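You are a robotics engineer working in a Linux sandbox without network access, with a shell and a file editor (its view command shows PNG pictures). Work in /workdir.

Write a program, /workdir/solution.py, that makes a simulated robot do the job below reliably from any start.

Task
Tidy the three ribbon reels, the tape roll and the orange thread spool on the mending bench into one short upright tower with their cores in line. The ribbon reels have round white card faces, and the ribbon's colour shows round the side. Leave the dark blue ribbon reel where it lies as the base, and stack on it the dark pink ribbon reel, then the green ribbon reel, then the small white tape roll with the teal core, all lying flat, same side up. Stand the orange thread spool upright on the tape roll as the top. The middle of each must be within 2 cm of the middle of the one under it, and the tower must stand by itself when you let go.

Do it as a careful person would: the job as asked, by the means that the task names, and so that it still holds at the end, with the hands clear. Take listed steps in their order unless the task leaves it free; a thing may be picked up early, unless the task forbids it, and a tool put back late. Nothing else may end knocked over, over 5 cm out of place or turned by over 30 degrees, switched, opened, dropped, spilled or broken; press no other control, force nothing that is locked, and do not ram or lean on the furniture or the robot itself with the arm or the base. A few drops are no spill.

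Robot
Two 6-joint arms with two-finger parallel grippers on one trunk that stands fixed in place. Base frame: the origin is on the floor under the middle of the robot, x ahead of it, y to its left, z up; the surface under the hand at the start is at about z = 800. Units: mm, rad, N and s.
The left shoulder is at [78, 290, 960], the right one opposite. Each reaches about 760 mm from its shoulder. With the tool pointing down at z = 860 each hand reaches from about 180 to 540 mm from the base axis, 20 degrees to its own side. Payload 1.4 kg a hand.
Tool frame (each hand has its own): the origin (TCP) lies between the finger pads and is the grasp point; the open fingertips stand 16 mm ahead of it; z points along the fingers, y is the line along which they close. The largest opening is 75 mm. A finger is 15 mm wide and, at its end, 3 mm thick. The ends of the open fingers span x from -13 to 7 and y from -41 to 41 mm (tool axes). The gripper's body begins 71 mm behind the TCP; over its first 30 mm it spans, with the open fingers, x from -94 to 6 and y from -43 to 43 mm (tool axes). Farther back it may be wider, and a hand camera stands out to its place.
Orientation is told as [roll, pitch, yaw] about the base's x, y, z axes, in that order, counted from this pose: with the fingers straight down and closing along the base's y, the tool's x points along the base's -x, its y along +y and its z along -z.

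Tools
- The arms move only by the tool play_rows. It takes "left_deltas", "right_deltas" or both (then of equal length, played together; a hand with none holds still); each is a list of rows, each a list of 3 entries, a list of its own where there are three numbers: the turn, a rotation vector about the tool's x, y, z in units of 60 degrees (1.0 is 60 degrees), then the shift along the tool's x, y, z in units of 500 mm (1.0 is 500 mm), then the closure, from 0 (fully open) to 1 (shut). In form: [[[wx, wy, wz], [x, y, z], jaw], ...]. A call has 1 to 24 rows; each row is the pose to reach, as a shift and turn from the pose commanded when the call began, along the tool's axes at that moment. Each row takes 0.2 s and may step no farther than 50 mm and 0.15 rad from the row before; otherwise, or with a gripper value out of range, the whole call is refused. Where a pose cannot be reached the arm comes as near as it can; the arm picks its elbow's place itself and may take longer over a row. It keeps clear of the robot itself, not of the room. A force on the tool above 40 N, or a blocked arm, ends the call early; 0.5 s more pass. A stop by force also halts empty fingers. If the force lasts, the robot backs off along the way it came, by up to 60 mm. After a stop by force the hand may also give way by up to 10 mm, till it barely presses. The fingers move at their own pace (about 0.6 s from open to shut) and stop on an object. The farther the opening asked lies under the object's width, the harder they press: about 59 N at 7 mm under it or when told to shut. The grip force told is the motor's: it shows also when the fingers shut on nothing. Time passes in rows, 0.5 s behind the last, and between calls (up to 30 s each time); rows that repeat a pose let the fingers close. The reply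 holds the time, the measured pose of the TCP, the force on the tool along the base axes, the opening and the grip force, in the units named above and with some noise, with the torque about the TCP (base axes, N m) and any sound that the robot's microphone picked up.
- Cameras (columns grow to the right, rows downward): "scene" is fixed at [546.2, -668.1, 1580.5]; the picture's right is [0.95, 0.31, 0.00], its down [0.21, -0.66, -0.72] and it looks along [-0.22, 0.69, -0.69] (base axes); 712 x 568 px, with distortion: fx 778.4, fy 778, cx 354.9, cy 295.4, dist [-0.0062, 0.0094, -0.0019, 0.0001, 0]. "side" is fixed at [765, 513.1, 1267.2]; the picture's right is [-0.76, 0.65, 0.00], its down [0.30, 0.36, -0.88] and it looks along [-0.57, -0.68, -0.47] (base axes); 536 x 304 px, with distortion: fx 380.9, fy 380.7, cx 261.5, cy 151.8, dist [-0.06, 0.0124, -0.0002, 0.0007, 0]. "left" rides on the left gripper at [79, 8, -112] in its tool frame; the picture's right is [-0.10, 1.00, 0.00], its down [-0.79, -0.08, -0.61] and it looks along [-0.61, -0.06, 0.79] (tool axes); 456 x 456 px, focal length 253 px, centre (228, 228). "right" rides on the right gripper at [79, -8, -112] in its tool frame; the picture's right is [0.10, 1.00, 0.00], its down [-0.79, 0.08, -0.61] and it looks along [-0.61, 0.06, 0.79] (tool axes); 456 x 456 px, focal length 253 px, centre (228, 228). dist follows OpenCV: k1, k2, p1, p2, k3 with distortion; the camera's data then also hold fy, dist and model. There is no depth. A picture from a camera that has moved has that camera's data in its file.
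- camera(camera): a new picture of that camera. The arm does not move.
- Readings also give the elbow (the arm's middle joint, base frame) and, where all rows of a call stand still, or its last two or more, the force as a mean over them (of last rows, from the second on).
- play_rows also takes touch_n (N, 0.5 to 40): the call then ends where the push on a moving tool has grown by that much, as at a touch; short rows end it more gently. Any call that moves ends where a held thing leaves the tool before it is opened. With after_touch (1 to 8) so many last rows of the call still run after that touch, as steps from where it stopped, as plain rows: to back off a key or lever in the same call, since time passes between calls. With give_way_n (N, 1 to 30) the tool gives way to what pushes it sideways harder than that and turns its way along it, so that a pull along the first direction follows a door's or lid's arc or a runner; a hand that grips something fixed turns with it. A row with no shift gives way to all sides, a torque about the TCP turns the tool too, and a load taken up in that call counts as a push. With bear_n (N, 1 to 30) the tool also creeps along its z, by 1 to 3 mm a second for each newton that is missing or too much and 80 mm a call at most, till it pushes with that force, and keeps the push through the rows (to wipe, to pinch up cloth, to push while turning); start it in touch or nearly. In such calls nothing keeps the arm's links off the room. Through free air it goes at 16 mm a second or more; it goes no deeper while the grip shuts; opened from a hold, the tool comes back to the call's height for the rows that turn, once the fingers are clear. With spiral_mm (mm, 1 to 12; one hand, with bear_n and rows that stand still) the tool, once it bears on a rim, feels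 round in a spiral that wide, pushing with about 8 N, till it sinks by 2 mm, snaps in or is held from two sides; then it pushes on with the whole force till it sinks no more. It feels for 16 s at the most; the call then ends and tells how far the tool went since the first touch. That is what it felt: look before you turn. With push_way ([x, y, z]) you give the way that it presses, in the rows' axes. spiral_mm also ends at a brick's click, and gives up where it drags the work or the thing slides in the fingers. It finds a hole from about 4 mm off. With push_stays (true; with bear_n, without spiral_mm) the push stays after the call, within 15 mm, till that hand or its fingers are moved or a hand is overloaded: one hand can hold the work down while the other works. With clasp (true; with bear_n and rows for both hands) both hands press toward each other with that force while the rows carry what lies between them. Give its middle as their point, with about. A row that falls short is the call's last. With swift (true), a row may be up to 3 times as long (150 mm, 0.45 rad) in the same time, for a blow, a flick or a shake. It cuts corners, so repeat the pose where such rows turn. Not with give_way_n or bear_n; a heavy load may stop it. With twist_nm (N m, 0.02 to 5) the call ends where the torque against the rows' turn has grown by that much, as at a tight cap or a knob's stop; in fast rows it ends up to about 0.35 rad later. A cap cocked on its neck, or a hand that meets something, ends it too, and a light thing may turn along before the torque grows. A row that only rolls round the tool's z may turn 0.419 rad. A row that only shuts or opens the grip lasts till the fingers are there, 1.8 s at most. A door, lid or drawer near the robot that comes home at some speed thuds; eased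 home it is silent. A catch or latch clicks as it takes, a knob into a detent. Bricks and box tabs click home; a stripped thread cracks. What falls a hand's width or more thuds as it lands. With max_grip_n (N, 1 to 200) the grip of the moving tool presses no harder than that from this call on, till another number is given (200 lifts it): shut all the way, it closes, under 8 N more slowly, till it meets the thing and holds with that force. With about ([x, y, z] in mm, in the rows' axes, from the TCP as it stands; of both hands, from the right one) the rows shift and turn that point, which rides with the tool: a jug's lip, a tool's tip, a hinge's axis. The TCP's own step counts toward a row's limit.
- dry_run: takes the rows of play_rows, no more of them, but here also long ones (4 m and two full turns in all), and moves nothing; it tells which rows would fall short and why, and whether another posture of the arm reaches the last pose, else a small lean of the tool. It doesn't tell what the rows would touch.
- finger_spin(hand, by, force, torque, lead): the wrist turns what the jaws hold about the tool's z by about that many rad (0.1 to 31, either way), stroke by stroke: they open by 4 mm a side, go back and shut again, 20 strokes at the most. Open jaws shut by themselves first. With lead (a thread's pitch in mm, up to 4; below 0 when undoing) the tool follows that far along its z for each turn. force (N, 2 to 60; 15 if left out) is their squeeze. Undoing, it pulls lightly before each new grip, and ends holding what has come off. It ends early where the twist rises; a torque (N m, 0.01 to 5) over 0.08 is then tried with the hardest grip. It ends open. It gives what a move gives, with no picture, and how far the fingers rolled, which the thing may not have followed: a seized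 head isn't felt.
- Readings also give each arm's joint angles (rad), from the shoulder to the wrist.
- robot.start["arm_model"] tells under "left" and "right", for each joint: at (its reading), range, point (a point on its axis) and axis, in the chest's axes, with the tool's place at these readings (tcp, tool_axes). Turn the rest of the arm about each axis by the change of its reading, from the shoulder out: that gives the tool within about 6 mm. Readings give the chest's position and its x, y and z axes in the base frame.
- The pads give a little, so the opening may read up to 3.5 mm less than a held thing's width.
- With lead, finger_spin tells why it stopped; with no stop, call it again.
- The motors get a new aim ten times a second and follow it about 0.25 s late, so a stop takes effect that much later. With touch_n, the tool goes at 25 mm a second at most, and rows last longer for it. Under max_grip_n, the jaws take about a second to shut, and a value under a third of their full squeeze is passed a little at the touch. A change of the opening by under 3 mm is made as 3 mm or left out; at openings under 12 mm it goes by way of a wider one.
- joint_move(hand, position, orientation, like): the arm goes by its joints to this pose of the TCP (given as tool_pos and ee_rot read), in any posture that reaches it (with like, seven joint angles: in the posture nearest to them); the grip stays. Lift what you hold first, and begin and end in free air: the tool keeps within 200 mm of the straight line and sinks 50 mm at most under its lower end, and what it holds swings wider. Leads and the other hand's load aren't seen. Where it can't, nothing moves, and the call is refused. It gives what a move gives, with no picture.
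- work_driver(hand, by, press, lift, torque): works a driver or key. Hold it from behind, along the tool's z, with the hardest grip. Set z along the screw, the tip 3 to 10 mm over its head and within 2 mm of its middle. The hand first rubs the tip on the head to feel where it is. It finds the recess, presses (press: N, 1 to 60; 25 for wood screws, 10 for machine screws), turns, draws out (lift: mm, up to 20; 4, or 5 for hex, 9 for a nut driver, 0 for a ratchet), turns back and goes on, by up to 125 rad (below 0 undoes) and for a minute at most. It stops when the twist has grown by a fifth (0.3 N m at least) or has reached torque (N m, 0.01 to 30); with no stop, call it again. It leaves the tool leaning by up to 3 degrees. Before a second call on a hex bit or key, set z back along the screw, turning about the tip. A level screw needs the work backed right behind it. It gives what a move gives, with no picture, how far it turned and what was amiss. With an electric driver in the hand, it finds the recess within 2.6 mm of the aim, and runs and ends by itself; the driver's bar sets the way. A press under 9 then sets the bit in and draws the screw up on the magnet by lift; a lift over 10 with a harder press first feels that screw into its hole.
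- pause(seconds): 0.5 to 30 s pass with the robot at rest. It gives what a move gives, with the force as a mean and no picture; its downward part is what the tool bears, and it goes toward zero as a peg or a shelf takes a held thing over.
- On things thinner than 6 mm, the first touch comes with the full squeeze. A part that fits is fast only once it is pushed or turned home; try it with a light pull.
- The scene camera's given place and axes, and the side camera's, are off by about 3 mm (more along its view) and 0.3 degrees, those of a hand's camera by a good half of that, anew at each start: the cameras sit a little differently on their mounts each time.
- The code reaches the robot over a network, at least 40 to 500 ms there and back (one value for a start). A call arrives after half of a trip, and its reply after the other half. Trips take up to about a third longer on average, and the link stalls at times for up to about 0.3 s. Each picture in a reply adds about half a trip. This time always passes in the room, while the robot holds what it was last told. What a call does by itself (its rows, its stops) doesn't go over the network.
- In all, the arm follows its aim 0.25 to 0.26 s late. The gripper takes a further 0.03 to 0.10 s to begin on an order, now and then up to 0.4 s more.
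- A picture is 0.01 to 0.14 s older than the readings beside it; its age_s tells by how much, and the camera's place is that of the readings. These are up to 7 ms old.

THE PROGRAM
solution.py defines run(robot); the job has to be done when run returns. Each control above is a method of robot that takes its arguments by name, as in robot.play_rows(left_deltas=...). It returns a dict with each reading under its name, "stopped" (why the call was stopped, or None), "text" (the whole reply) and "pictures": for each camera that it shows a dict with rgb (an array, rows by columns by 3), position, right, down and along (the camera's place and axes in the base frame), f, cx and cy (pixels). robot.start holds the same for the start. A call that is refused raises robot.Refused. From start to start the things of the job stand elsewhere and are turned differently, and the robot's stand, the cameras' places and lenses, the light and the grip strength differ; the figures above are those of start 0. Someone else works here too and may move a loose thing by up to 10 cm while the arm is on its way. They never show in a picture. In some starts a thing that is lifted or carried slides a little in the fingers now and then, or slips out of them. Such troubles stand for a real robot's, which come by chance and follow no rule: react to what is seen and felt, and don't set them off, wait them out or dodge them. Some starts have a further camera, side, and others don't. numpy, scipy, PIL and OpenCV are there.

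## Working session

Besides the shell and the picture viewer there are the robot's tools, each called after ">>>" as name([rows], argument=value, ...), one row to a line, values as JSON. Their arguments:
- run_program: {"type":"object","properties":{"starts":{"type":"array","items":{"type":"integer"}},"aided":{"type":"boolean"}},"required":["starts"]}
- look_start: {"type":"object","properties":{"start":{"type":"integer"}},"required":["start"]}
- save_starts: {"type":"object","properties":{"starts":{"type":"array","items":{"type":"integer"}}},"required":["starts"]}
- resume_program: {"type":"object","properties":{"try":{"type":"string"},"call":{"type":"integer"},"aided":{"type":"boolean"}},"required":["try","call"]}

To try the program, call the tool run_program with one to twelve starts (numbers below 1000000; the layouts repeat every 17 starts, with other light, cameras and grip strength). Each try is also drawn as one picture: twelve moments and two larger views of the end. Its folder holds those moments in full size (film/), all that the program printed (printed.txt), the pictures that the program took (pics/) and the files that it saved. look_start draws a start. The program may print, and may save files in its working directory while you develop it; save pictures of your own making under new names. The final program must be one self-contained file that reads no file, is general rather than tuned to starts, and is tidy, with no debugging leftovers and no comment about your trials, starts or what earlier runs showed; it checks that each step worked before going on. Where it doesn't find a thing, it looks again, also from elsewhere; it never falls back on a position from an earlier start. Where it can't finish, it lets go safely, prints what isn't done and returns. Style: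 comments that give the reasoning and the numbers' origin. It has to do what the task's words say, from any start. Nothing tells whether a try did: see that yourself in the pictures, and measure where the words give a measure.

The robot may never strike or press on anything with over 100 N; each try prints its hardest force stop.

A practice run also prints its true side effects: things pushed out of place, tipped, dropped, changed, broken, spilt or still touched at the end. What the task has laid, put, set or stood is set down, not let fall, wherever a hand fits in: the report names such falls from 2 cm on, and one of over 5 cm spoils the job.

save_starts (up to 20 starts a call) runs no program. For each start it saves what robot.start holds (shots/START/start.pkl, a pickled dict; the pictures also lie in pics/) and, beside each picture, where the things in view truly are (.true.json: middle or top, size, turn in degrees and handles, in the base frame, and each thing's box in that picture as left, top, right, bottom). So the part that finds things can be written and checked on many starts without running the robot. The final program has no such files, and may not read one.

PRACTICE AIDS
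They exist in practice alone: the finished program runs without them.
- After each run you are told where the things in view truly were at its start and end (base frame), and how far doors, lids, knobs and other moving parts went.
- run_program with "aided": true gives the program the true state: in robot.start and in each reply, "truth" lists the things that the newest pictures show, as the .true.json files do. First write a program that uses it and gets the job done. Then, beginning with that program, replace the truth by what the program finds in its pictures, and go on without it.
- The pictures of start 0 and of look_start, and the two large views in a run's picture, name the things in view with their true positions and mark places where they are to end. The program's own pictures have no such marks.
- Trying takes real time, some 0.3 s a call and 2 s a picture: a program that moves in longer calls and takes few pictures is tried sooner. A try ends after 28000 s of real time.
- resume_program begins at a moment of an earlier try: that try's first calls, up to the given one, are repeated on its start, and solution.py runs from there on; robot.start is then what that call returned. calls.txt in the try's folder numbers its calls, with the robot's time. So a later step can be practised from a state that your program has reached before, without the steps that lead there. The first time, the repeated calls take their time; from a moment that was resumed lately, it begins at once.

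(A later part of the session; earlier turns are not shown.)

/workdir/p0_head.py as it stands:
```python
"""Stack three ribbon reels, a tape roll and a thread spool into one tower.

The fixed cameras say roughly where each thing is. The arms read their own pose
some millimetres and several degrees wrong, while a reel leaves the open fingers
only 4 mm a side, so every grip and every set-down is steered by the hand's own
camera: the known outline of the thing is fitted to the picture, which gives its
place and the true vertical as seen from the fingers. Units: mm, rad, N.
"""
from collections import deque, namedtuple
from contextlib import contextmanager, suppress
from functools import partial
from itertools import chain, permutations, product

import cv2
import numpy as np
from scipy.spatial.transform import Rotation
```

>>> run_program(starts=[102,103,106,107,112,113,114,118])

```text
start 102: the program ran to its end; ended at 58 s after 26 calls; force stops 0; side effects: none; picture: runs/022_start102/film.png
truly, at the start (base frame, mm): ribbon reel middle [382.0, -164.0, 812.0], turned -126.0 degrees; ribbon reel middle [572.0, 57.0, 812.0], turned -132.0 degrees; ribbon reel middle [335.0, 121.0, 812.0], turned -74.0 degrees; surgical tape roll middle [486.0, 142.0, 806.0], turned -13.0 degrees; thread spool middle [526.0, -29.0, 825.0], turned 74.0 degrees; empty bobbin middle [600.0, -210.0, 806.0], turned 90.0 degrees; sewing speed dial middle [672.0, -95.0, 1010.0], turned to 60.0 degrees (shut 0.0, open 120.0); leather tag middle [580.0, -290.0, 802.0], turned 87.0 degrees; sewing machine power switch middle [671.0, -95.0, 882.0], turned to -0.0 degrees (shut 0.0, open 36.0); sewing start button middle [695.0, 190.0, 970.0], slid to -0.0 (shut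 0.0, open 3.0); empty bobbin middle [650.0, -210.0, 806.0], turned 90.0 degrees; cloth patch middle [606.0, 353.0, 801.0], its own corners [[670.0, 284.0, 801.0], [672.0, 412.0, 802.0], [546.0, 420.0, 803.0], [543.0, 292.0, 802.0]], 100% lying open; wound bobbin middle [692.0, 190.0, 852.0], turned 90.0 degrees; leather tag middle [665.0, -290.0, 802.0], turned 96.0 degrees; sewing machine handwheel middle [750.0, -162.0, 1020.0], turned to 0.0 degrees (shut 0.0, open 360.0); empty bobbin middle [700.0, -210.0, 806.0], turned 90.0 degrees
truly, at the end (base frame, mm): ribbon reel middle [382.0, -164.0, 812.0], turned -126.0 degrees; ribbon reel middle [572.0, 57.0, 812.0], turned -132.0 degrees; ribbon reel middle [335.0, 121.0, 812.0], turned -74.0 degrees; surgical tape roll middle [486.0, 142.0, 806.0], turned -13.0 degrees; thread spool middle [526.0, -29.0, 825.0], turned 74.0 degrees; leather tag middle [580.0, -290.0, 802.0], turned 87.0 degrees; cloth patch middle [606.0, 353.0, 801.0], its own corners [[670.0, 284.0, 801.0], [672.0, 412.0, 802.0], [546.0, 420.0, 803.0], [543.0, 292.0, 802.0]], 100% lying open; notions chest top left drawer middle [470.0, -478.0, 634.0], slid to 0.0 (shut 0.0, open 384.0); eyelet press plunger middle [680.0, -390.0, 984.0], slid to -0.0 (shut 0.0, open 29.0); tailor chalk middle [662.0, 479.0, 803.0], turned 110.0 degrees; empty bobbin middle [600.0, -210.0, 806.0], turned 90.0 degrees; leather tag middle [665.0, -290.0, 802.0], turned 96.0 degrees
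truly, parts that move: sewing speed dial turns from 0 (shut) to 120 (open) degrees: 60 at the start, 60 to 60 on the way, 60 at the end; sewing machine power switch turns from 0 (shut) to 36 (open) degrees: -0 at the start, -0 to -0 on the way, -0 at the end; sewing start button slides from 0 (shut) to 3 (open) mm: -0 at the start, -0 to -0 on the way, -0 at the end; sewing machine handwheel turns from 0 (shut) to 360 (open) degrees: 0 at the start, 0 to 0 on the way, 0 at the end; bobbin winder lever turns from 0 (shut) to 36 (open) degrees: -0 at the start, -0 to -0 on the way, -0 at the end; eyelet press plunger slides from 0 (shut) to 29 (open) mm: -0 at the start, -0 to -0 on the way, -0 at the end; presser foot slides from 0 (shut) to 26 (open) mm: 0.1 at the start, 0.1 to 0.1 on the way, 0.1 at the end; bobbin winder turns from 0 (shut) to 360 (open) degrees: 0 at the start, 0 to 0 on the way, 0 at the end

start 103: the program ran to its end; ended at 63 s after 27 calls; force stops 0; side effects: none; picture: runs/022_start103/film.png
truly, at the start (base frame, mm): ribbon reel middle [417.0, -60.0, 812.0], turned -179.0 degrees; ribbon reel middle [526.0, -7.0, 812.0], turned -34.0 degrees; ribbon reel middle [430.0, 237.0, 812.0], turned 155.0 degrees; surgical tape roll middle [550.0, 154.0, 806.0], turned -13.0 degrees; thread spool middle [692.0, -112.0, 825.0], turned -136.0 degrees
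truly, at the end (base frame, mm): ribbon reel middle [417.0, -60.0, 812.0], turned -179.0 degrees; ribbon reel middle [526.0, -7.0, 812.0], turned -34.0 degrees; ribbon reel middle [430.0, 237.0, 812.0], turned 155.0 degrees; surgical tape roll middle [550.0, 154.0, 806.0], turned -13.0 degrees; thread spool middle [692.0, -112.0, 825.0], turned -136.0 degrees; tailor chalk middle [643.0, 429.0, 803.0], turned 110.0 degrees
truly, parts that move: sewing speed dial turns from 0 (shut) to 120 (open) degrees: 60 at the start, 60 to 60 on the way, 60 at the end; sewing machine power switch turns from 0 (shut) to 36 (open) degrees: -0 at the start, -0 to -0 on the way, -0 at the end; sewing machine handwheel turns from 0 (shut) to 360 (open) degrees: 0 at the start, 0 to 0 on the way, 0 at the end; eyelet press plunger slides from 0 (shut) to 29 (open) mm: -0 at the start, -0 to -0 on the way, -0 at the end; bobbin winder lever turns from 0 (shut) to 36 (open) degrees: -0 at the start, -0 to -0 on the way, -0 at the end; sewing start button slides from 0 (shut) to 3 (open) mm: -0 at the start, -0 to -0 on the way, -0 at the end; presser foot slides from 0 (shut) to 26 (open) mm: 0.1 at the start, 0.1 to 0.1 on the way, 0.1 at the end

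start 106: the program ran to its end; ended at 61 s after 26 calls; force stops 0; side effects: none; picture: runs/022_start106/film.png
truly, at the start (base frame, mm): ribbon reel middle [329.0, -105.0, 812.0], turned -136.0 degrees; ribbon reel middle [458.0, 48.0, 812.0], turned -177.0 degrees; ribbon reel middle [463.0, 258.0, 812.0], turned -133.0 degrees; surgical tape roll middle [557.0, 199.0, 806.0], turned 94.0 degrees; thread spool middle [454.0, -145.0, 825.0], turned -150.0 degrees; cloth patch middle [606.0, 303.0, 801.0], its own corners [[670.0, 234.0, 801.0], [673.0, 362.0, 802.0], [546.0, 370.0, 803.0], [543.0, 242.0, 802.0]], 100% lying open; sewing start button middle [695.0, 140.0, 970.0], slid to -0.0 (shut 0.0, open 3.0); sewing speed dial middle [672.0, -145.0, 1010.0], turned to 60.0 degrees (shut 0.0, open 120.0); wound bobbin middle [692.0, 140.0, 852.0], turned 90.0 degrees; empty bobbin middle [600.0, -260.0, 806.0], turned 90.0 degrees; sewing machine power switch middle [671.0, -145.0, 882.0], turned to -0.0 degrees (shut 0.0, open 36.0)
truly, at the end (base frame, mm): ribbon reel middle [329.0, -105.0, 812.0], turned -136.0 degrees; ribbon reel middle [458.0, 48.0, 812.0], turned -177.0 degrees; ribbon reel middle [463.0, 258.0, 812.0], turned -133.0 degrees; surgical tape roll middle [557.0, 199.0, 806.0], turned 94.0 degrees; thread spool middle [454.0, -145.0, 825.0], turned -150.0 degrees; leather tag middle [580.0, -340.0, 802.0], turned 87.0 degrees; cloth patch middle [606.0, 303.0, 801.0], its own corners [[670.0, 234.0, 801.0], [673.0, 362.0, 802.0], [546.0, 370.0, 803.0], [543.0, 242.0, 802.0]], 100% lying open; notions chest top left drawer middle [470.0, -528.0, 634.0], slid to 0.0 (shut 0.0, open 384.0); eyelet press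 plunger middle [680.0, -440.0, 984.0], slid to -0.0 (shut 0.0, open 29.0); empty bobbin middle [600.0, -260.0, 806.0], turned 90.0 degrees; tailor chalk middle [647.0, 429.0, 803.0], turned 110.0 degrees; leather tag middle [665.0, -340.0, 802.0], turned 96.0 degrees; empty bobbin middle [650.0, -260.0, 806.0], turned 90.0 degrees
truly, parts that move: sewing start button slides from 0 (shut) to 3 (open) mm: -0 at the start, -0 to -0 on the way, -0 at the end; sewing speed dial turns from 0 (shut) to 120 (open) degrees: 60 at the start, 60 to 60 on the way, 60 at the end; sewing machine power switch turns from 0 (shut) to 36 (open) degrees: -0 at the start, -0 to -0 on the way, -0 at the end; sewing machine handwheel turns from 0 (shut) to 360 (open) degrees: 0 at the start, 0 to 0 on the way, 0 at the end; eyelet press plunger slides from 0 (shut) to 29 (open) mm: -0 at the start, -0 to -0 on the way, -0 at the end; presser foot slides from 0 (shut) to 26 (open) mm: 0.1 at the start, 0.1 to 0.1 on the way, 0.1 at the end; notions chest top left drawer slides from 0 (shut) to 384 (open) mm: 0 at the start, 0 to 0 on the way, 0 at the end

start 107: the program ran to its end; ended at 61 s after 26 calls; force stops 0; side effects: none; picture: runs/022_start107/film.png
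truly, at the start (base frame, mm): ribbon reel middle [347.0, -151.0, 812.0], turned 95.0 degrees; ribbon reel middle [342.0, 37.0, 812.0], turned -33.0 degrees; ribbon reel middle [445.0, 153.0, 812.0], turned 98.0 degrees; surgical tape roll middle [417.0, 240.0, 806.0], turned 60.0 degrees; thread spool middle [506.0, -87.0, 825.0], turned 7.0 degrees; tailor chalk middle [542.0, 479.0, 803.0], turned 110.0 degrees
truly, at the end (base frame, mm): ribbon reel middle [347.0, -151.0, 812.0], turned 95.0 degrees; ribbon reel middle [342.0, 37.0, 812.0], turned -33.0 degrees; ribbon reel middle [445.0, 153.0, 812.0], turned 98.0 degrees; surgical tape roll middle [417.0, 240.0, 806.0], turned 60.0 degrees; thread spool middle [506.0, -87.0, 825.0], turned 7.0 degrees; tailor chalk middle [542.0, 479.0, 803.0], turned 110.0 degrees; leather tag middle [630.0, -290.0, 802.0], turned 87.0 degrees; notions chest top left drawer middle [520.0, -479.0, 634.0], slid to 0.0 (shut 0.0, open 384.0); cloth patch middle [656.0, 353.0, 801.0], its own corners [[720.0, 284.0, 801.0], [723.0, 412.0, 802.0], [596.0, 420.0, 803.0], [593.0, 292.0, 802.0]], 100% lying open; eyelet press plunger middle [730.0, -390.0, 984.0], slid to -0.0 (shut 0.0, open 29.0)
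truly, parts that move: mending chest top right drawer slides from 0 (shut) to 384 (open) mm: 0 at the start, 0 to 0 on the way, 0 at the end; sewing machine power switch turns from 0 (shut) to 36 (open) degrees: -0 at the start, -0 to -0 on the way, -0 at the end; sewing speed dial turns from 0 (shut) to 120 (open) degrees: 60 at the start, 60 to 60 on the way, 60 at the end; sewing machine handwheel turns from 0 (shut) to 360 (open) degrees: 0 at the start, 0 to 0 on the way, 0 at the end; bobbin winder lever turns from 0 (shut) to 36 (open) degrees: -0 at the start, -0 to -0 on the way, -0 at the end; eyelet press plunger slides from 0 (shut) to 29 (open) mm: -0 at the start, -0 to -0 on the way, -0 at the end; notions chest top left drawer slides from 0 (shut) to 384 (open) mm: 0 at the start, 0 to 0 on the way, 0 at the end; sewing start button slides from 0 (shut) to 3 (open) mm: -0 at the start, -0 to -0 on the way, -0 at the end

start 112: the program ran to its end; ended at 68 s after 27 calls; force stops 0; side effects: none; picture: runs/022_start112/film.png
truly, at the start (base frame, mm): ribbon reel middle [461.0, -220.0, 812.0], turned -73.0 degrees; ribbon reel middle [494.0, -21.0, 812.0], turned -45.0 degrees; ribbon reel middle [339.0, -37.0, 812.0], turned 83.0 degrees; surgical tape roll middle [429.0, 94.0, 806.0], turned -179.0 degrees; thread spool middle [588.0, -134.0, 825.0], turned -121.0 degrees
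truly, at the end (base frame, mm): ribbon reel middle [461.0, -220.0, 812.0], turned -73.0 degrees; ribbon reel middle [494.0, -21.0, 812.0], turned -45.0 degrees; ribbon reel middle [339.0, -37.0, 812.0], turned 83.0 degrees; surgical tape roll middle [429.0, 94.0, 806.0], turned -179.0 degrees; thread spool middle [588.0, -134.0, 825.0], turned -121.0 degrees; tailor chalk middle [595.0, 379.0, 803.0], turned 110.0 degrees; leather tag middle [630.0, -390.0, 802.0], turned 87.0 degrees; empty bobbin middle [650.0, -310.0, 806.0], turned 90.0 degrees; notions chest top left drawer middle [520.0, -579.0, 634.0], slid to 0.0 (shut 0.0, open 384.0); eyelet press plunger middle [730.0, -490.0, 984.0], slid to -0.0 (shut 0.0, open 29.0); cloth patch middle [656.0, 253.0, 801.0], its own corners [[720.0, 184.0, 801.0], [723.0, 312.0, 802.0], [596.0, 320.0, 803.0], [593.0, 192.0, 802.0]], 100% lying open
truly, parts that move: mending chest top right drawer slides from 0 (shut) to 384 (open) mm: 0 at the start, 0 to 0 on the way, 0 at the end; sewing machine power switch turns from 0 (shut) to 36 (open) degrees: -0 at the start, -0 to -0 on the way, -0 at the end; sewing speed dial turns from 0 (shut) to 120 (open) degrees: 60 at the start, 60 to 60 on the way, 60 at the end; sewing machine handwheel turns from 0 (shut) to 360 (open) degrees: 0 at the start, 0 to 0 on the way, 0 at the end; sewing start button slides from 0 (shut) to 3 (open) mm: -0 at the start, -0 to -0 on the way, -0 at the end; eyelet press plunger slides from 0 (shut) to 29 (open) mm: -0 at the start, -0 to -0 on the way, -0 at the end; presser foot slides from 0 (shut) to 26 (open) mm: 0.1 at the start, 0.1 to 0.1 on the way, 0.1 at the end; notions chest top left drawer slides from 0 (shut) to 384 (open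) mm: 0 at the start, 0 to 0 on the way, 0 at the end

start 113: the program ran to its end; ended at 64 s after 27 calls; force stops 0; side effects: none; picture: runs/022_start113/film.png
truly, at the start (base frame, mm): ribbon reel middle [535.0, -103.0, 812.0], turned -26.0 degrees; ribbon reel middle [542.0, -10.0, 812.0], turned 2.0 degrees; ribbon reel middle [559.0, 113.0, 812.0], turned -73.0 degrees; surgical tape roll middle [641.0, 120.0, 806.0], turned -150.0 degrees; thread spool middle [662.0, 19.0, 825.0], turned 148.0 degrees; leather tag middle [630.0, -340.0, 802.0], turned 87.0 degrees; cloth patch middle [656.0, 303.0, 801.0], its own corners [[720.0, 234.0, 801.0], [723.0, 362.0, 802.0], [596.0, 370.0, 803.0], [593.0, 242.0, 802.0]], 100% lying open
truly, at the end (base frame, mm): ribbon reel middle [535.0, -103.0, 812.0], turned -26.0 degrees; ribbon reel middle [542.0, -10.0, 812.0], turned 2.0 degrees; ribbon reel middle [559.0, 113.0, 812.0], turned -73.0 degrees; surgical tape roll middle [641.0, 120.0, 806.0], turned -150.0 degrees; thread spool middle [662.0, 19.0, 825.0], turned 148.0 degrees; leather tag middle [630.0, -340.0, 802.0], turned 87.0 degrees; notions chest top left drawer middle [520.0, -528.0, 634.0], slid to 0.0 (shut 0.0, open 384.0); cloth patch middle [656.0, 303.0, 801.0], its own corners [[720.0, 234.0, 801.0], [723.0, 362.0, 802.0], [596.0, 370.0, 803.0], [593.0, 242.0, 802.0]], 100% lying open; empty bobbin middle [650.0, -260.0, 806.0], turned 90.0 degrees; eyelet press plunger middle [730.0, -440.0, 984.0], slid to -0.0 (shut 0.0, open 29.0)
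truly, parts that move: mending chest top right drawer slides from 0 (shut) to 384 (open) mm: 0 at the start, 0 to 0 on the way, 0 at the end; sewing speed dial turns from 0 (shut) to 120 (open) degrees: 60 at the start, 60 to 60 on the way, 60 at the end; sewing machine power switch turns from 0 (shut) to 36 (open) degrees: -0 at the start, -0 to -0 on the way, -0 at the end; sewing machine handwheel turns from 0 (shut) to 360 (open) degrees: 0 at the start, 0 to 0 on the way, 0 at the end; bobbin winder lever turns from 0 (shut) to 36 (open) degrees: -0 at the start, -0 to -0 on the way, -0 at the end; eyelet press plunger slides from 0 (shut) to 29 (open) mm: -0 at the start, -0 to -0 on the way, -0 at the end; bobbin winder turns from 0 (shut) to 360 (open) degrees: 0 at the start, 0 to 0 on the way, 0 at the end; sewing start button slides from 0 (shut) to 3 (open) mm: -0 at the start, -0 to -0 on the way, -0 at the end

start 114: the program ran to its end; ended at 63 s after 27 calls; force stops 0; side effects: none; picture: runs/022_start114/film.png
truly, at the start (base frame, mm): ribbon reel middle [473.0, -102.0, 812.0], turned -61.0 degrees; ribbon reel middle [644.0, 38.0, 812.0], turned 88.0 degrees; ribbon reel middle [457.0, 182.0, 812.0], turned 24.0 degrees; surgical tape roll middle [706.0, 221.0, 806.0], turned -131.0 degrees; thread spool middle [625.0, -36.0, 825.0], turned -155.0 degrees
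truly, at the end (base frame, mm): ribbon reel middle [473.0, -102.0, 812.0], turned -61.0 degrees; ribbon reel middle [644.0, 38.0, 812.0], turned 88.0 degrees; ribbon reel middle [457.0, 182.0, 812.0], turned 24.0 degrees; surgical tape roll middle [706.0, 221.0, 806.0], turned -131.0 degrees; thread spool middle [625.0, -36.0, 825.0], turned -155.0 degrees; notions chest top left drawer middle [570.0, -478.0, 634.0], slid to 0.0 (shut 0.0, open 384.0)
truly, parts that move: sewing speed dial turns from 0 (shut) to 120 (open) degrees: 60 at the start, 60 to 60 on the way, 60 at the end; sewing machine power switch turns from 0 (shut) to 36 (open) degrees: -0 at the start, -0 to -0 on the way, -0 at the end; eyelet press plunger slides from 0 (shut) to 29 (open) mm: -0 at the start, -0 to -0 on the way, -0 at the end; sewing machine handwheel turns from 0 (shut) to 360 (open) degrees: 0 at the start, 0 to 0 on the way, 0 at the end; bobbin winder lever turns from 0 (shut) to 36 (open) degrees: -0 at the start, -0 to -0 on the way, -0 at the end; bobbin winder turns from 0 (shut) to 360 (open) degrees: 0 at the start, 0 to 0 on the way, 0 at the end; notions chest top left drawer slides from 0 (shut) to 384 (open) mm: 0 at the start, 0 to 0 on the way, 0 at the end; sewing start button slides from 0 (shut) to 3 (open) mm: -0 at the start, -0 to -0 on the way, -0 at the end

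start 118: the program ran to its end; ended at 66 s after 26 calls; force stops 0; side effects: none; picture: runs/022_start118/film.png
truly, at the start (base frame, mm): ribbon reel middle [610.0, -123.0, 812.0], turned 64.0 degrees; ribbon reel middle [498.0, 5.0, 812.0], turned 34.0 degrees; ribbon reel middle [441.0, 153.0, 812.0], turned -41.0 degrees; surgical tape roll middle [631.0, 140.0, 806.0], turned -166.0 degrees; thread spool middle [701.0, -109.0, 825.0], turned -154.0 degrees
truly, at the end (base frame, mm): ribbon reel middle [610.0, -123.0, 812.0], turned 64.0 degrees; ribbon reel middle [498.0, 5.0, 812.0], turned 34.0 degrees; ribbon reel middle [441.0, 153.0, 812.0], turned -41.0 degrees; surgical tape roll middle [631.0, 140.0, 806.0], turned -166.0 degrees; thread spool middle [701.0, -109.0, 825.0], turned -154.0 degrees; leather tag middle [680.0, -390.0, 802.0], turned 87.0 degrees
truly, parts that move: mending chest top right drawer slides from 0 (shut) to 384 (open) mm: 0 at the start, 0 to 0 on the way, 0 at the end; sewing machine power switch turns from 0 (shut) to 36 (open) degrees: -0 at the start, -0 to -0 on the way, -0 at the end; sewing speed dial turns from 0 (shut) to 120 (open) degrees: 60 at the start, 60 to 60 on the way, 60 at the end; bobbin winder lever turns from 0 (shut) to 36 (open) degrees: -0 at the start, -0 to -0 on the way, -0 at the end; sewing start button slides from 0 (shut) to 3 (open) mm: -0 at the start, -0 to -0 on the way, -0 at the end; bobbin winder turns from 0 (shut) to 360 (open) degrees: 0 at the start, 0 to 0 on the way, 0 at the end; sewing machine handwheel turns from 0 (shut) to 360 (open) degrees: 0 at the start, 0 to 0 on the way, 0 at the end; eyelet press plunger slides from 0 (shut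) to 29 (open) mm: -0 at the start, -0 to -0 on the way, -0 at the end
```

```bash
cd /workdir && ls && cat final.py && cat build.sh && wc -l p*.py && ls runs | tail -20
```

```text
bak_p1.txt
bak_p3.txt
build.sh
cal.py
dev.py
devwrap.py
dump.py
ed.py
exp1.py
exp2.py
far.py
final.py
final_a.py
fing.py
fits.pkl
force3.py
force4.py
inject.py
inject2.py
kin.py
lib.py
looks.py
o2.pkl
old_p3.txt
old_p4.txt
old_p5.txt
p0_head.py
p1_vision.py
p2_arm.py
p3_world.py
p4_plan.py
p5_task.py
pics
reach.py
runs
shots
sl.py
solution.py
st.py
start0
t1.py
t10.py
t11.py
t12.py
t13.py
t14.py
t15.py
t16.py
t17.py
t18.py
t19.py
t2.py
t20.py
t21.py
t22.py
t23.py
t24.py
t25.py
t26.py
t27.py
t3.py
t4.py
t5.py
t6.py
t7.py
t8.py
t9.py
v1.py
v2.py
v3.py
v4.py
viz
# build the clean solution.py from the parts
import re
s=''.join(open(f).read().strip('\n')+'\n\n\n' for f in ('p0_head.py','p1_vision.py','p2_arm.py','p3_world.py','p4_plan.py','p5_task.py'))
s=re.sub(r'def note\(\*words\):\n.*\n\n\n','',s)
s=re.sub(r'(?m)^ +note\(.*\n','',s)
s=re.sub(r'\n{4,}','\n\n\n',s).rstrip('\n')+'\n'
open('solution.py','w').write(s)
#!/bin/bash
# lib.py: all parts, for offline tests;  solution.py: the parts plus whatever is named
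cat p0_head.py p1_vision.py p2_*.py p3_*.py p4_*.py p5_*.py 2>/dev/null > lib.py
cat lib.py "$@" > solution.py
   17 p0_head.py
  377 p1_vision.py
  286 p2_arm.py
  338 p3_world.py
  216 p4_plan.py
  409 p5_task.py
 1643 total
018_start11
018_start777001
019_start1
019_start11
019_start12
020_start18
020_start30
020_start33
020_start777001
021_start18
021_start35
021_start69
022_start102
022_start103
022_start106
022_start107
022_start112
022_start113
022_start114
022_start118
```

```bash
cd /workdir && cat p0_head.py p1_vision.py
```

```text
"""Stack three ribbon reels, a tape roll and a thread spool into one tower.

The fixed cameras say roughly where each thing is. The arms read their own pose
some millimetres and several degrees wrong, while a reel leaves the open fingers
only 4 mm a side, so every grip and every set-down is steered by the hand's own
camera: the known outline of the thing is fitted to the picture, which gives its
place and the true vertical as seen from the fingers. Units: mm, rad, N.
"""
from collections import deque, namedtuple
from contextlib import contextmanager, suppress
from functools import partial
from itertools import chain, permutations, product

import cv2
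import numpy as np
from scipy.spatial.transform import Rotation

BENCH_Z = 800.0
UP = np.array([0.0, 0.0, 1.0])

# ---------------------------------------------------------------- geometry

def unit(v):
    return v / np.linalg.norm(v)


def turn(vector):
    return Rotation.from_rotvec(vector).as_matrix()


def turn_vector(matrix):
    return Rotation.from_matrix(matrix).as_rotvec()


def swing(a, b):
    """Rotation vector of the shortest turn from direction a to direction b."""
    normal = np.cross(a, b)
    sine = np.linalg.norm(normal)
    return normal * np.arctan2(sine, a @ b) / sine if sine > 1e-9 else np.zeros(3)


def apart(a, b):
    """Distance as seen from above."""
    return float(np.hypot(a[0] - b[0], a[1] - b[1]))


def steps_to(start, goal, step, angle, least=1):
    """Poses from start (left out) to goal, at most step mm and angle rad apart."""
    shift, rotation = goal[0] - start[0], turn_vector(goal[1] @ start[1].T)
    count = max(int(max(np.linalg.norm(shift) / step, np.linalg.norm(rotation) / angle)) + 1, least)
    return [(start[0] + shift * part, turn(rotation * part) @ start[1]) for part in np.arange(1, count + 1) / count]


def angle_between(a, b):
    return np.linalg.norm(turn_vector(a @ b.T))


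def ring(count):
    angles = np.arange(count) * 2 * np.pi / count
    return np.stack([np.cos(angles), np.sin(angles), np.zeros(count)], axis=1)


# ---------------------------------------------------------------- the things

# A cue is an amount made of red, green and blue, and whether a part has more (+1) or less (-1)
# of it than its surroundings. Wood is poor in blue, so blue marks white card. The blue and
# green ribbons lack red; the pink one has less green than its red would suggest. The thread
# has a quarter as much blue as red, less than anything round it, also in the hand's shadow.
Cue = namedtuple("Cue", "amount sign")
WHITE = Cue(lambda r, g, b: b, 1)
RIBBON = Cue(lambda r, g, b: np.minimum(r, 1.6 * g - 0.6 * r), -1)
THREAD = Cue(lambda r, g, b: b - 0.25 * r, -1)
ORANGE = Cue(lambda r, g, b: r - (g + b) / 2, 1)
TEAL = DARK = Cue(lambda r, g, b: r, -1)

# Every thing is a set of coaxial cylinders, measured in close pictures; heights
# count from its underside. A mark is a level circle across which a cue changes,
# given by a radius safely inside it and one safely outside: enough to search by.
Part = namedtuple("Part", "radius low high cue")
Mark = namedtuple("Mark", "level inner outer cue")
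Shape = namedtuple("Shape", "radius height parts marks")
REEL = Shape(34.0, 24.0,
             (Part(33.6, 22.4, 23.6, WHITE), Part(28.4, 2.1, 22.4, RIBBON), Part(33.6, 0.4, 1.5, WHITE)),
             (Mark(24.0, 27.0, 40.0, WHITE),))
TAPE = Shape(21.0, 13.0,
             (Part(20.7, 0.0, 11.6, WHITE), Part(11.55, 12.2, 12.2, TEAL)),
             (Mark(12.0, 6.0, 16.0, TEAL), Mark(12.0, 16.0, 28.0, WHITE)))
SPOOL = Shape(15.0, 50.0,
              (Part(14.2, 46.7, 49.6, WHITE), Part(13.0, 4.6, 46.7, THREAD), Part(14.8, 1.5, 2.7, WHITE)),
              (Mark(50.0, 9.0, 20.0, WHITE), Mark(18.0, 5.0, 24.0, ORANGE)))

# From the base upward.
SHAPES = {"blue reel": REEL, "pink reel": REEL, "green reel": REEL, "tape roll": TAPE, "spool": SPOOL}
ORDER = list(SHAPES)
REELS = ORDER[:3]

# A thing in space: the middle of its underside and the direction of its core.
Body = namedtuple("Body", "shape foot axis")


def middle(body):
    return body.foot + body.axis * body.shape.height / 2


def top(body):
    return body.foot + body.axis * body.shape.height


def is_upright(body):
    return body.axis[2] > np.cos(np.radians(6))


def extent(body):
    """Radius and half height of an upright cylinder round a body."""
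    upright, lying = abs(body.axis[2]), np.hypot(*body.axis[:2])
    radius, half = body.shape.radius, body.shape.height / 2
    return np.hypot(radius, half * lying), half * upright + radius * lying


def hull(shape):
    return Part(shape.radius, 0.0, shape.height, None)


def outline(body, part, eye):
    """Points on a part's outline as seen from eye, and the outline's direction there."""
    spokes = ring(int(np.clip(2 * part.radius, 28, 64))) @ turn(swing(UP, body.axis)).T
    rise = (eye - body.foot) @ body.axis
    aside = eye - body.foot - rise * body.axis
    facing = spokes @ aside > part.radius
    points, directions = [], []
    for level, cap_seen in ((part.high, rise > part.high), (part.low, rise < part.low)):
        rim = spokes[facing != cap_seen]
        points.append(body.foot + level * body.axis + part.radius * rim)
        directions.append(np.cross(body.axis, rim))
    distance = np.linalg.norm(aside)
    if distance > part.radius:
        levels = np.arange(part.low + 3, part.high - 2, 3.0)
        for sign in (-1, 1):
            spoke = turn(sign * np.arccos(part.radius / distance) * body.axis) @ aside / distance
            points.append(body.foot + part.radius * spoke + np.outer(levels, body.axis))
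            directions.append(np.tile(body.axis, (len(levels), 1)))
    return np.vstack(points), np.vstack(directions)


def behind(body, part, eye, points, margin):
    """Which points a part, widened by margin, hides from eye."""
    rays = points - eye
    rise, climb = (eye - body.foot) @ body.axis, rays @ body.axis
    aside, drift = eye - body.foot - rise * body.axis, rays - np.outer(climb, body.axis)
    a, b = np.sum(drift ** 2, axis=1) + 1e-9, drift @ aside
    square = b ** 2 - a * (aside @ aside - (part.radius + margin) ** 2)
    root = np.sqrt(np.maximum(square, 0))
    climb = np.where(np.abs(climb) < 1e-9, 1e-9, climb)
    ends = np.sort([(part.low - rise) / climb, (part.high - rise) / climb], axis=0)
    enter = np.maximum(np.maximum((-b - root) / a, ends[0]), 0)
    leave = np.minimum((-b + root) / a, ends[1])
    return (square > 0) & (enter < leave) & (enter < 1 - 1.0 / np.linalg.norm(rays, axis=1))


# ---------------------------------------------------------------- pictures

class View:
    """A picture with its camera."""

    by_hand = False
    # Things in a hand, which hide part of the picture.
    carried = ()

    def __init__(self, picture, eye=None, axes=None):
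        self.rgb = cv2.GaussianBlur(picture["rgb"].astype(np.float32), (0, 0), 0.6)
        self.eye = np.array(picture["position"], float) if eye is None else eye
        self.axes = (np.column_stack([picture[k] for k in ("right", "down", "along")])
                     if axes is None else axes)
        self.focal = np.array([picture["f"], picture.get("fy", picture["f"])])
        self.centre = np.array([picture["cx"], picture["cy"]])
        self.dist = picture.get("dist", np.zeros(5))
        self.amounts = {}

    def project(self, points):
        local = (points - self.eye) @ self.axes
        x, y = (np.clip(local[..., i] / np.maximum(local[..., 2], 1.0), -2, 2) for i in (0, 1))
        k1, k2, p1, p2, k3 = self.dist
        r2 = x * x + y * y
        gain = 1 + r2 * (k1 + r2 * (k2 + r2 * k3))
        bent = np.stack([x * gain + 2 * p1 * x * y + p2 * (r2 + 2 * x * x),
                         y * gain + p1 * (r2 + 2 * y * y) + 2 * p2 * x * y], axis=-1)
        return bent * self.focal + self.centre

    def shows(self, points, others=()):
        pixels = self.project(points)
        seen = np.all((pixels > 2) & (pixels < np.array(self.rgb.shape[1::-1]) - 3), axis=-1)
        for other in chain(others, self.carried):
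            seen &= ~behind(other, hull(other.shape), self.eye, points, 1.5)
        return seen

    def sample(self, pixels, cue=None):
        """Colours, or a cue's amount, at an array of pixels (rows by columns by 2)."""
        if cue and cue not in self.amounts:
            # The offset keeps grain in dark places from looking like contrast.
            self.amounts[cue] = np.maximum(cue.amount(*cv2.split(self.rgb)), 0) + 25
        return cv2.remap(self.amounts[cue] if cue else self.rgb, pixels.astype(np.float32), None,
                         cv2.INTER_LINEAR, borderMode=cv2.BORDER_REPLICATE)

    def scale(self, point):
        """Pixels per millimetre at a point."""
        return self.focal[0] / max((point - self.eye) @ self.axes[:, 2], 1.0)


def edge_offsets(view, pixels, normals, cue, reach, any_change=None):
    """How far along each outward normal the cue's edge lies, and its relative contrast.

    For the points marked in any_change, every change of colour counts as an edge.
    """
    steps = np.arange(-np.ceil(2 * reach) - 3, np.ceil(2 * reach) + 3.5) / 2
    spots = pixels[:, None] + steps[None, :, None] * normals[:, None]
    profile = view.sample(spots, cue)
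    fall = cue.sign * (profile[:, :-4] - profile[:, 4:])
    if any_change is not None and any_change.any():
        colours = view.sample(spots[any_change])
        fall[any_change] = np.abs(colours[:, :-4] - colours[:, 4:]).max(axis=2)
    steps = steps[2:-2]
    peaks = (fall[:, 1:-1] >= fall[:, :-2]) & (fall[:, 1:-1] >= fall[:, 2:])
    nearness = np.exp(-0.5 * (steps[1:-1] / reach) ** 2)
    row = np.arange(len(pixels))
    at = 1 + np.argmax(np.where(peaks, fall[:, 1:-1] * nearness, -1e9), axis=1)
    before, best, after = fall[row, at - 1], fall[row, at], fall[row, at + 1]
    vertex = np.clip((after - before) / np.maximum(4 * best - 2 * before - 2 * after, 1e-6), -1, 1)
    contrast = 2 * best / (profile[row, at] + profile[row, at + 4])
    return steps[at] + vertex / 2, np.where(peaks.any(axis=1), contrast, 0.0)


def edges_of(view, body, others):
    """For each part: its cue, the outline points that the body itself leaves open, their image normals."""
    for part in body.shape.parts:
        points, directions = outline(body, part, view.eye)
        keep = np.ones(len(points), bool)
        for cover in body.shape.parts:
            if cover is not part and cover.high > cover.low:
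                keep &= ~behind(body, cover, view.eye, points, 0.7)
        if part.cue is WHITE:
            # White in front of another thing's white makes no edge to trust. The near rim
            # of a face has its own ribbon or thread behind it, and stays.
            beyond = view.eye + 3 * (points - view.eye)
            backed = behind(body, body.shape.parts[1], view.eye, beyond, 0.0) & (body.shape is not TAPE)
            for other in others:
                keep &= backed | ~(behind(other, hull(other.shape), view.eye, beyond, 1.0)
                                   & ~behind(other, hull(other.shape), view.eye, points, 0.0))
        if keep.any():
            points, pixels = points[keep], view.project(points[keep])
            normals = (view.project(points + 0.2 * directions[keep]) - pixels)[:, ::-1] * [1, -1]
            normals /= np.linalg.norm(normals, axis=1, keepdims=True) + 1e-12
            inside = view.project(body.foot + body.axis * (part.low + part.high) / 2)
            yield part.cue, points, normals * np.sign(np.sum(normals * (pixels - inside), axis=1, keepdims=True))


def match_edges(view, body, others, reach):
    """For the visible outline: points, image normals, offsets to the edges, contrasts."""
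    found = []
    sight = view.eye - body.foot
    sight = sight - body.axis * (sight @ body.axis)
    for cue, points, normals in edges_of(view, body, others):
        seen = view.shows(points, others)
        if seen.any():
            points, normals = points[seen], normals[seen]
            # From a hand's low camera a face's far rim may lie against anything, also against
            # the sewing machine, which is brighter than the card; and the hand shades the spool's ends.
            dim = (((points - body.foot) @ sight < 0) | (body.shape is SPOOL)) & (cue is WHITE and view.by_hand)
            found.append((points, normals, *edge_offsets(view, view.project(points), normals, cue, reach, dim)))
    return [np.concatenate(column) for column in zip(*found)] if found else None


def pixel_gradients(view, points, normals):
    """How far each point's image moves along its normal per millimetre of shift."""
    local = (points - view.eye) @ view.axes
    inward = -np.sum(normals * local[:, :2], axis=1) / local[:, 2]
    return np.column_stack([normals, inward]) * (view.focal[0] / local[:, 2:]) @ view.axes.T


# support: the share of the visible outline that lies on edges; count: how many points do.
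Fit = namedtuple("Fit", "body support count")
MIN_CONTRAST = 0.06


def fit(view, guess, slack, lean, others=(), first_reach=5.0, first_shift=0.0):
    """Move a body until its outline lies on the picture's edges.

    slack (mm, along x, y, z) and lean (rad) are how far off the guess may well be. At first,
    edges are looked for within first_reach (mm) of the guess as moved by first_shift.
    """
    body = guess._replace(foot=guess.foot + first_shift)
    stiffness = 1 / np.r_[np.broadcast_to(slack, 3), lean, lean, lean] ** 2
    widest = max(first_reach * view.scale(middle(guess)), 2.0)
    for reach in np.r_[np.geomspace(widest, 2.0, 6), 2.0, 2.0]:
        edges = match_edges(view, body, others, reach)
        if edges is None:
            return Fit(guess, 0.0, 0)
        points, normals, offsets, contrasts = edges
        gradients = pixel_gradients(view, points, normals)
        slopes = np.hstack([gradients, np.cross(points - middle(body), gradients)])
        gone = np.r_[middle(body) - middle(guess), swing(guess.axis, body.axis)]
        trust = np.clip((contrasts - MIN_CONTRAST) / 0.15, 0, 1)
        step = np.zeros(6)
        for _ in range(4):
            # Edges that belong to something else fade out as their misfit grows.
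            misfit = (offsets - slopes @ step) / (0.5 * reach)
            weights = trust / (1 + misfit ** 2) ** 2 / (0.4 * reach) ** 2
            step = np.linalg.solve(slopes.T * weights @ slopes + np.diag(stiffness),
                                   slopes.T @ (weights * offsets) - stiffness * gone)
        axis = turn(step[3:]) @ body.axis
        body = Body(body.shape, middle(body) + step[:3] - axis * body.shape.height / 2, axis)
    # The rims are polygons, up to 0.6 mm off a circle.
    allowed = max(1.0, 0.8 * view.scale(middle(body)))
    good = (np.abs(offsets - slopes @ step) < allowed) & (contrasts > MIN_CONTRAST)
    return Fit(body, float(good.mean()), int(good.sum()))


def likely_places(view, marks, level, centre, span, count):
    """The places on a level, within span (x, y) of centre, that show a thing's marks best.

    The picture is resampled as seen from above, where each mark is a plain circle.
    """
    cell = 2.0
    rim = int(max(mark.outer for mark in marks) / cell) + 1
    xs, ys = (centre[i] + cell * np.arange(-int(span[i] / cell) - rim, int(span[i] / cell) + rim + 1)
              for i in (0, 1))
    score = np.zeros((len(xs) - 2 * rim, len(ys) - 2 * rim), np.float32)
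    for mark in marks:
        grid = np.stack(np.meshgrid(xs, ys, [level + mark.level], indexing="ij"), axis=-1)[:, :, 0]
        plan = mark.cue.sign * np.log(view.sample(view.project(grid), mark.cue))
        plan = cv2.GaussianBlur(plan, (0, 0), 0.7)
        plan[~view.shows(grid.reshape(-1, 3)).reshape(plan.shape)] = np.nan
        for spoke in ring(16):
            (i, j), (k, m) = (rim + np.round(r * spoke[:2] / cell).astype(int)
                              for r in (mark.inner, mark.outer))
            change = (plan[i:i + score.shape[0], j:j + score.shape[1]]
                      - plan[k:k + score.shape[0], m:m + score.shape[1]])
            score += np.nan_to_num(np.tanh(change / 0.3)) / (16 * len(marks))
    score = cv2.GaussianBlur(score, (0, 0), 1.2)
    peaks = np.argwhere((score == cv2.dilate(score, np.ones((11, 11)))) & (score > 0.25))
    peaks = sorted(peaks, key=lambda peak: -score[tuple(peak)])[:count]
    return [np.array([xs[i + rim], ys[j + rim], level]) for i, j in peaks]


def likely_shifts(view, body, others, span, count):
    """Shifts of a body, up to span, that lay most of its outline on edges.

    They are level for a fixed camera, and across the line of sight for a hand's, whose height is unsure.
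    """
    steps = 2.0 * np.arange(-(span // 2), span // 2 + 1)
    shifts = np.stack(np.meshgrid(steps, steps, [0.0], indexing="ij"), axis=-1).reshape(-1, 3)
    if view.by_hand:
        shifts = shifts @ turn(swing(UP, unit(view.eye - middle(body)))).T
    score = np.zeros(len(shifts), np.float32)
    for cue, points, normals in edges_of(view, body, others):
        moved = points[::2] + shifts[:, None]
        pixels, step = view.project(moved), 2.0 * normals[::2]
        change = cue.sign * np.log(view.sample(pixels - step, cue) / view.sample(pixels + step, cue))
        seen = view.shows(moved.reshape(-1, 3), others).reshape(change.shape)
        score += np.sum(seen * np.tanh(change / 0.3), axis=1)
    score = cv2.GaussianBlur(score.reshape(len(steps), -1), (0, 0), 0.7)
    peaks = np.flatnonzero(score == cv2.dilate(score, np.ones((5, 5))))
    return shifts[peaks[np.argsort(-score.ravel()[peaks])[:count]]]


def face_colour(view, body, radius, others=()):
    """Median colour of a circle on the top face, or None where it is hidden."""
    points = top(body) - 0.6 * body.axis + radius * ring(24) @ turn(swing(UP, body.axis)).T
    points = points[view.shows(points, others)]
    return np.median(view.sample(view.project(points)[None])[0], axis=0) if len(points) > 3 else None


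def side_colours(view, body, others=()):
    """Colours on the visible part of the ribbon or thread, and that part's area in pixels."""
    cap, band = body.shape.parts[:2]
    spokes = ring(48) @ turn(swing(UP, body.axis)).T
    facing = spokes @ unit(view.eye - middle(body))
    spokes, facing = spokes[facing > 0.6 * facing.max()], facing.max()
    levels = np.arange(band.low + 1.5, band.high, 1.0)
    points = (body.foot + band.radius * spokes[:, None] + np.outer(levels, body.axis)).reshape(-1, 3)
    scale = view.scale(middle(body))
    # Stay a pixel and a half off the face's rim, whose white bleeds into the band.
    points = points[view.shows(points, others) & ~behind(body, cap, view.eye, points, 1.5 / scale)]
    if not len(points):
        return np.zeros((0, 3)), 0.0
    area = len(points) * 2 * np.pi * band.radius / 48 * facing * scale ** 2
    return view.sample(view.project(points)[None])[0], area


def hue(colour, white=1.0):
    """Log ratios red/green and blue/green: free of brightness and, given white, of colour cast."""
    logs = np.log(colour + 10) - np.log(white + 10)
    return logs[..., [0, 2]] - logs[..., [1]]
```

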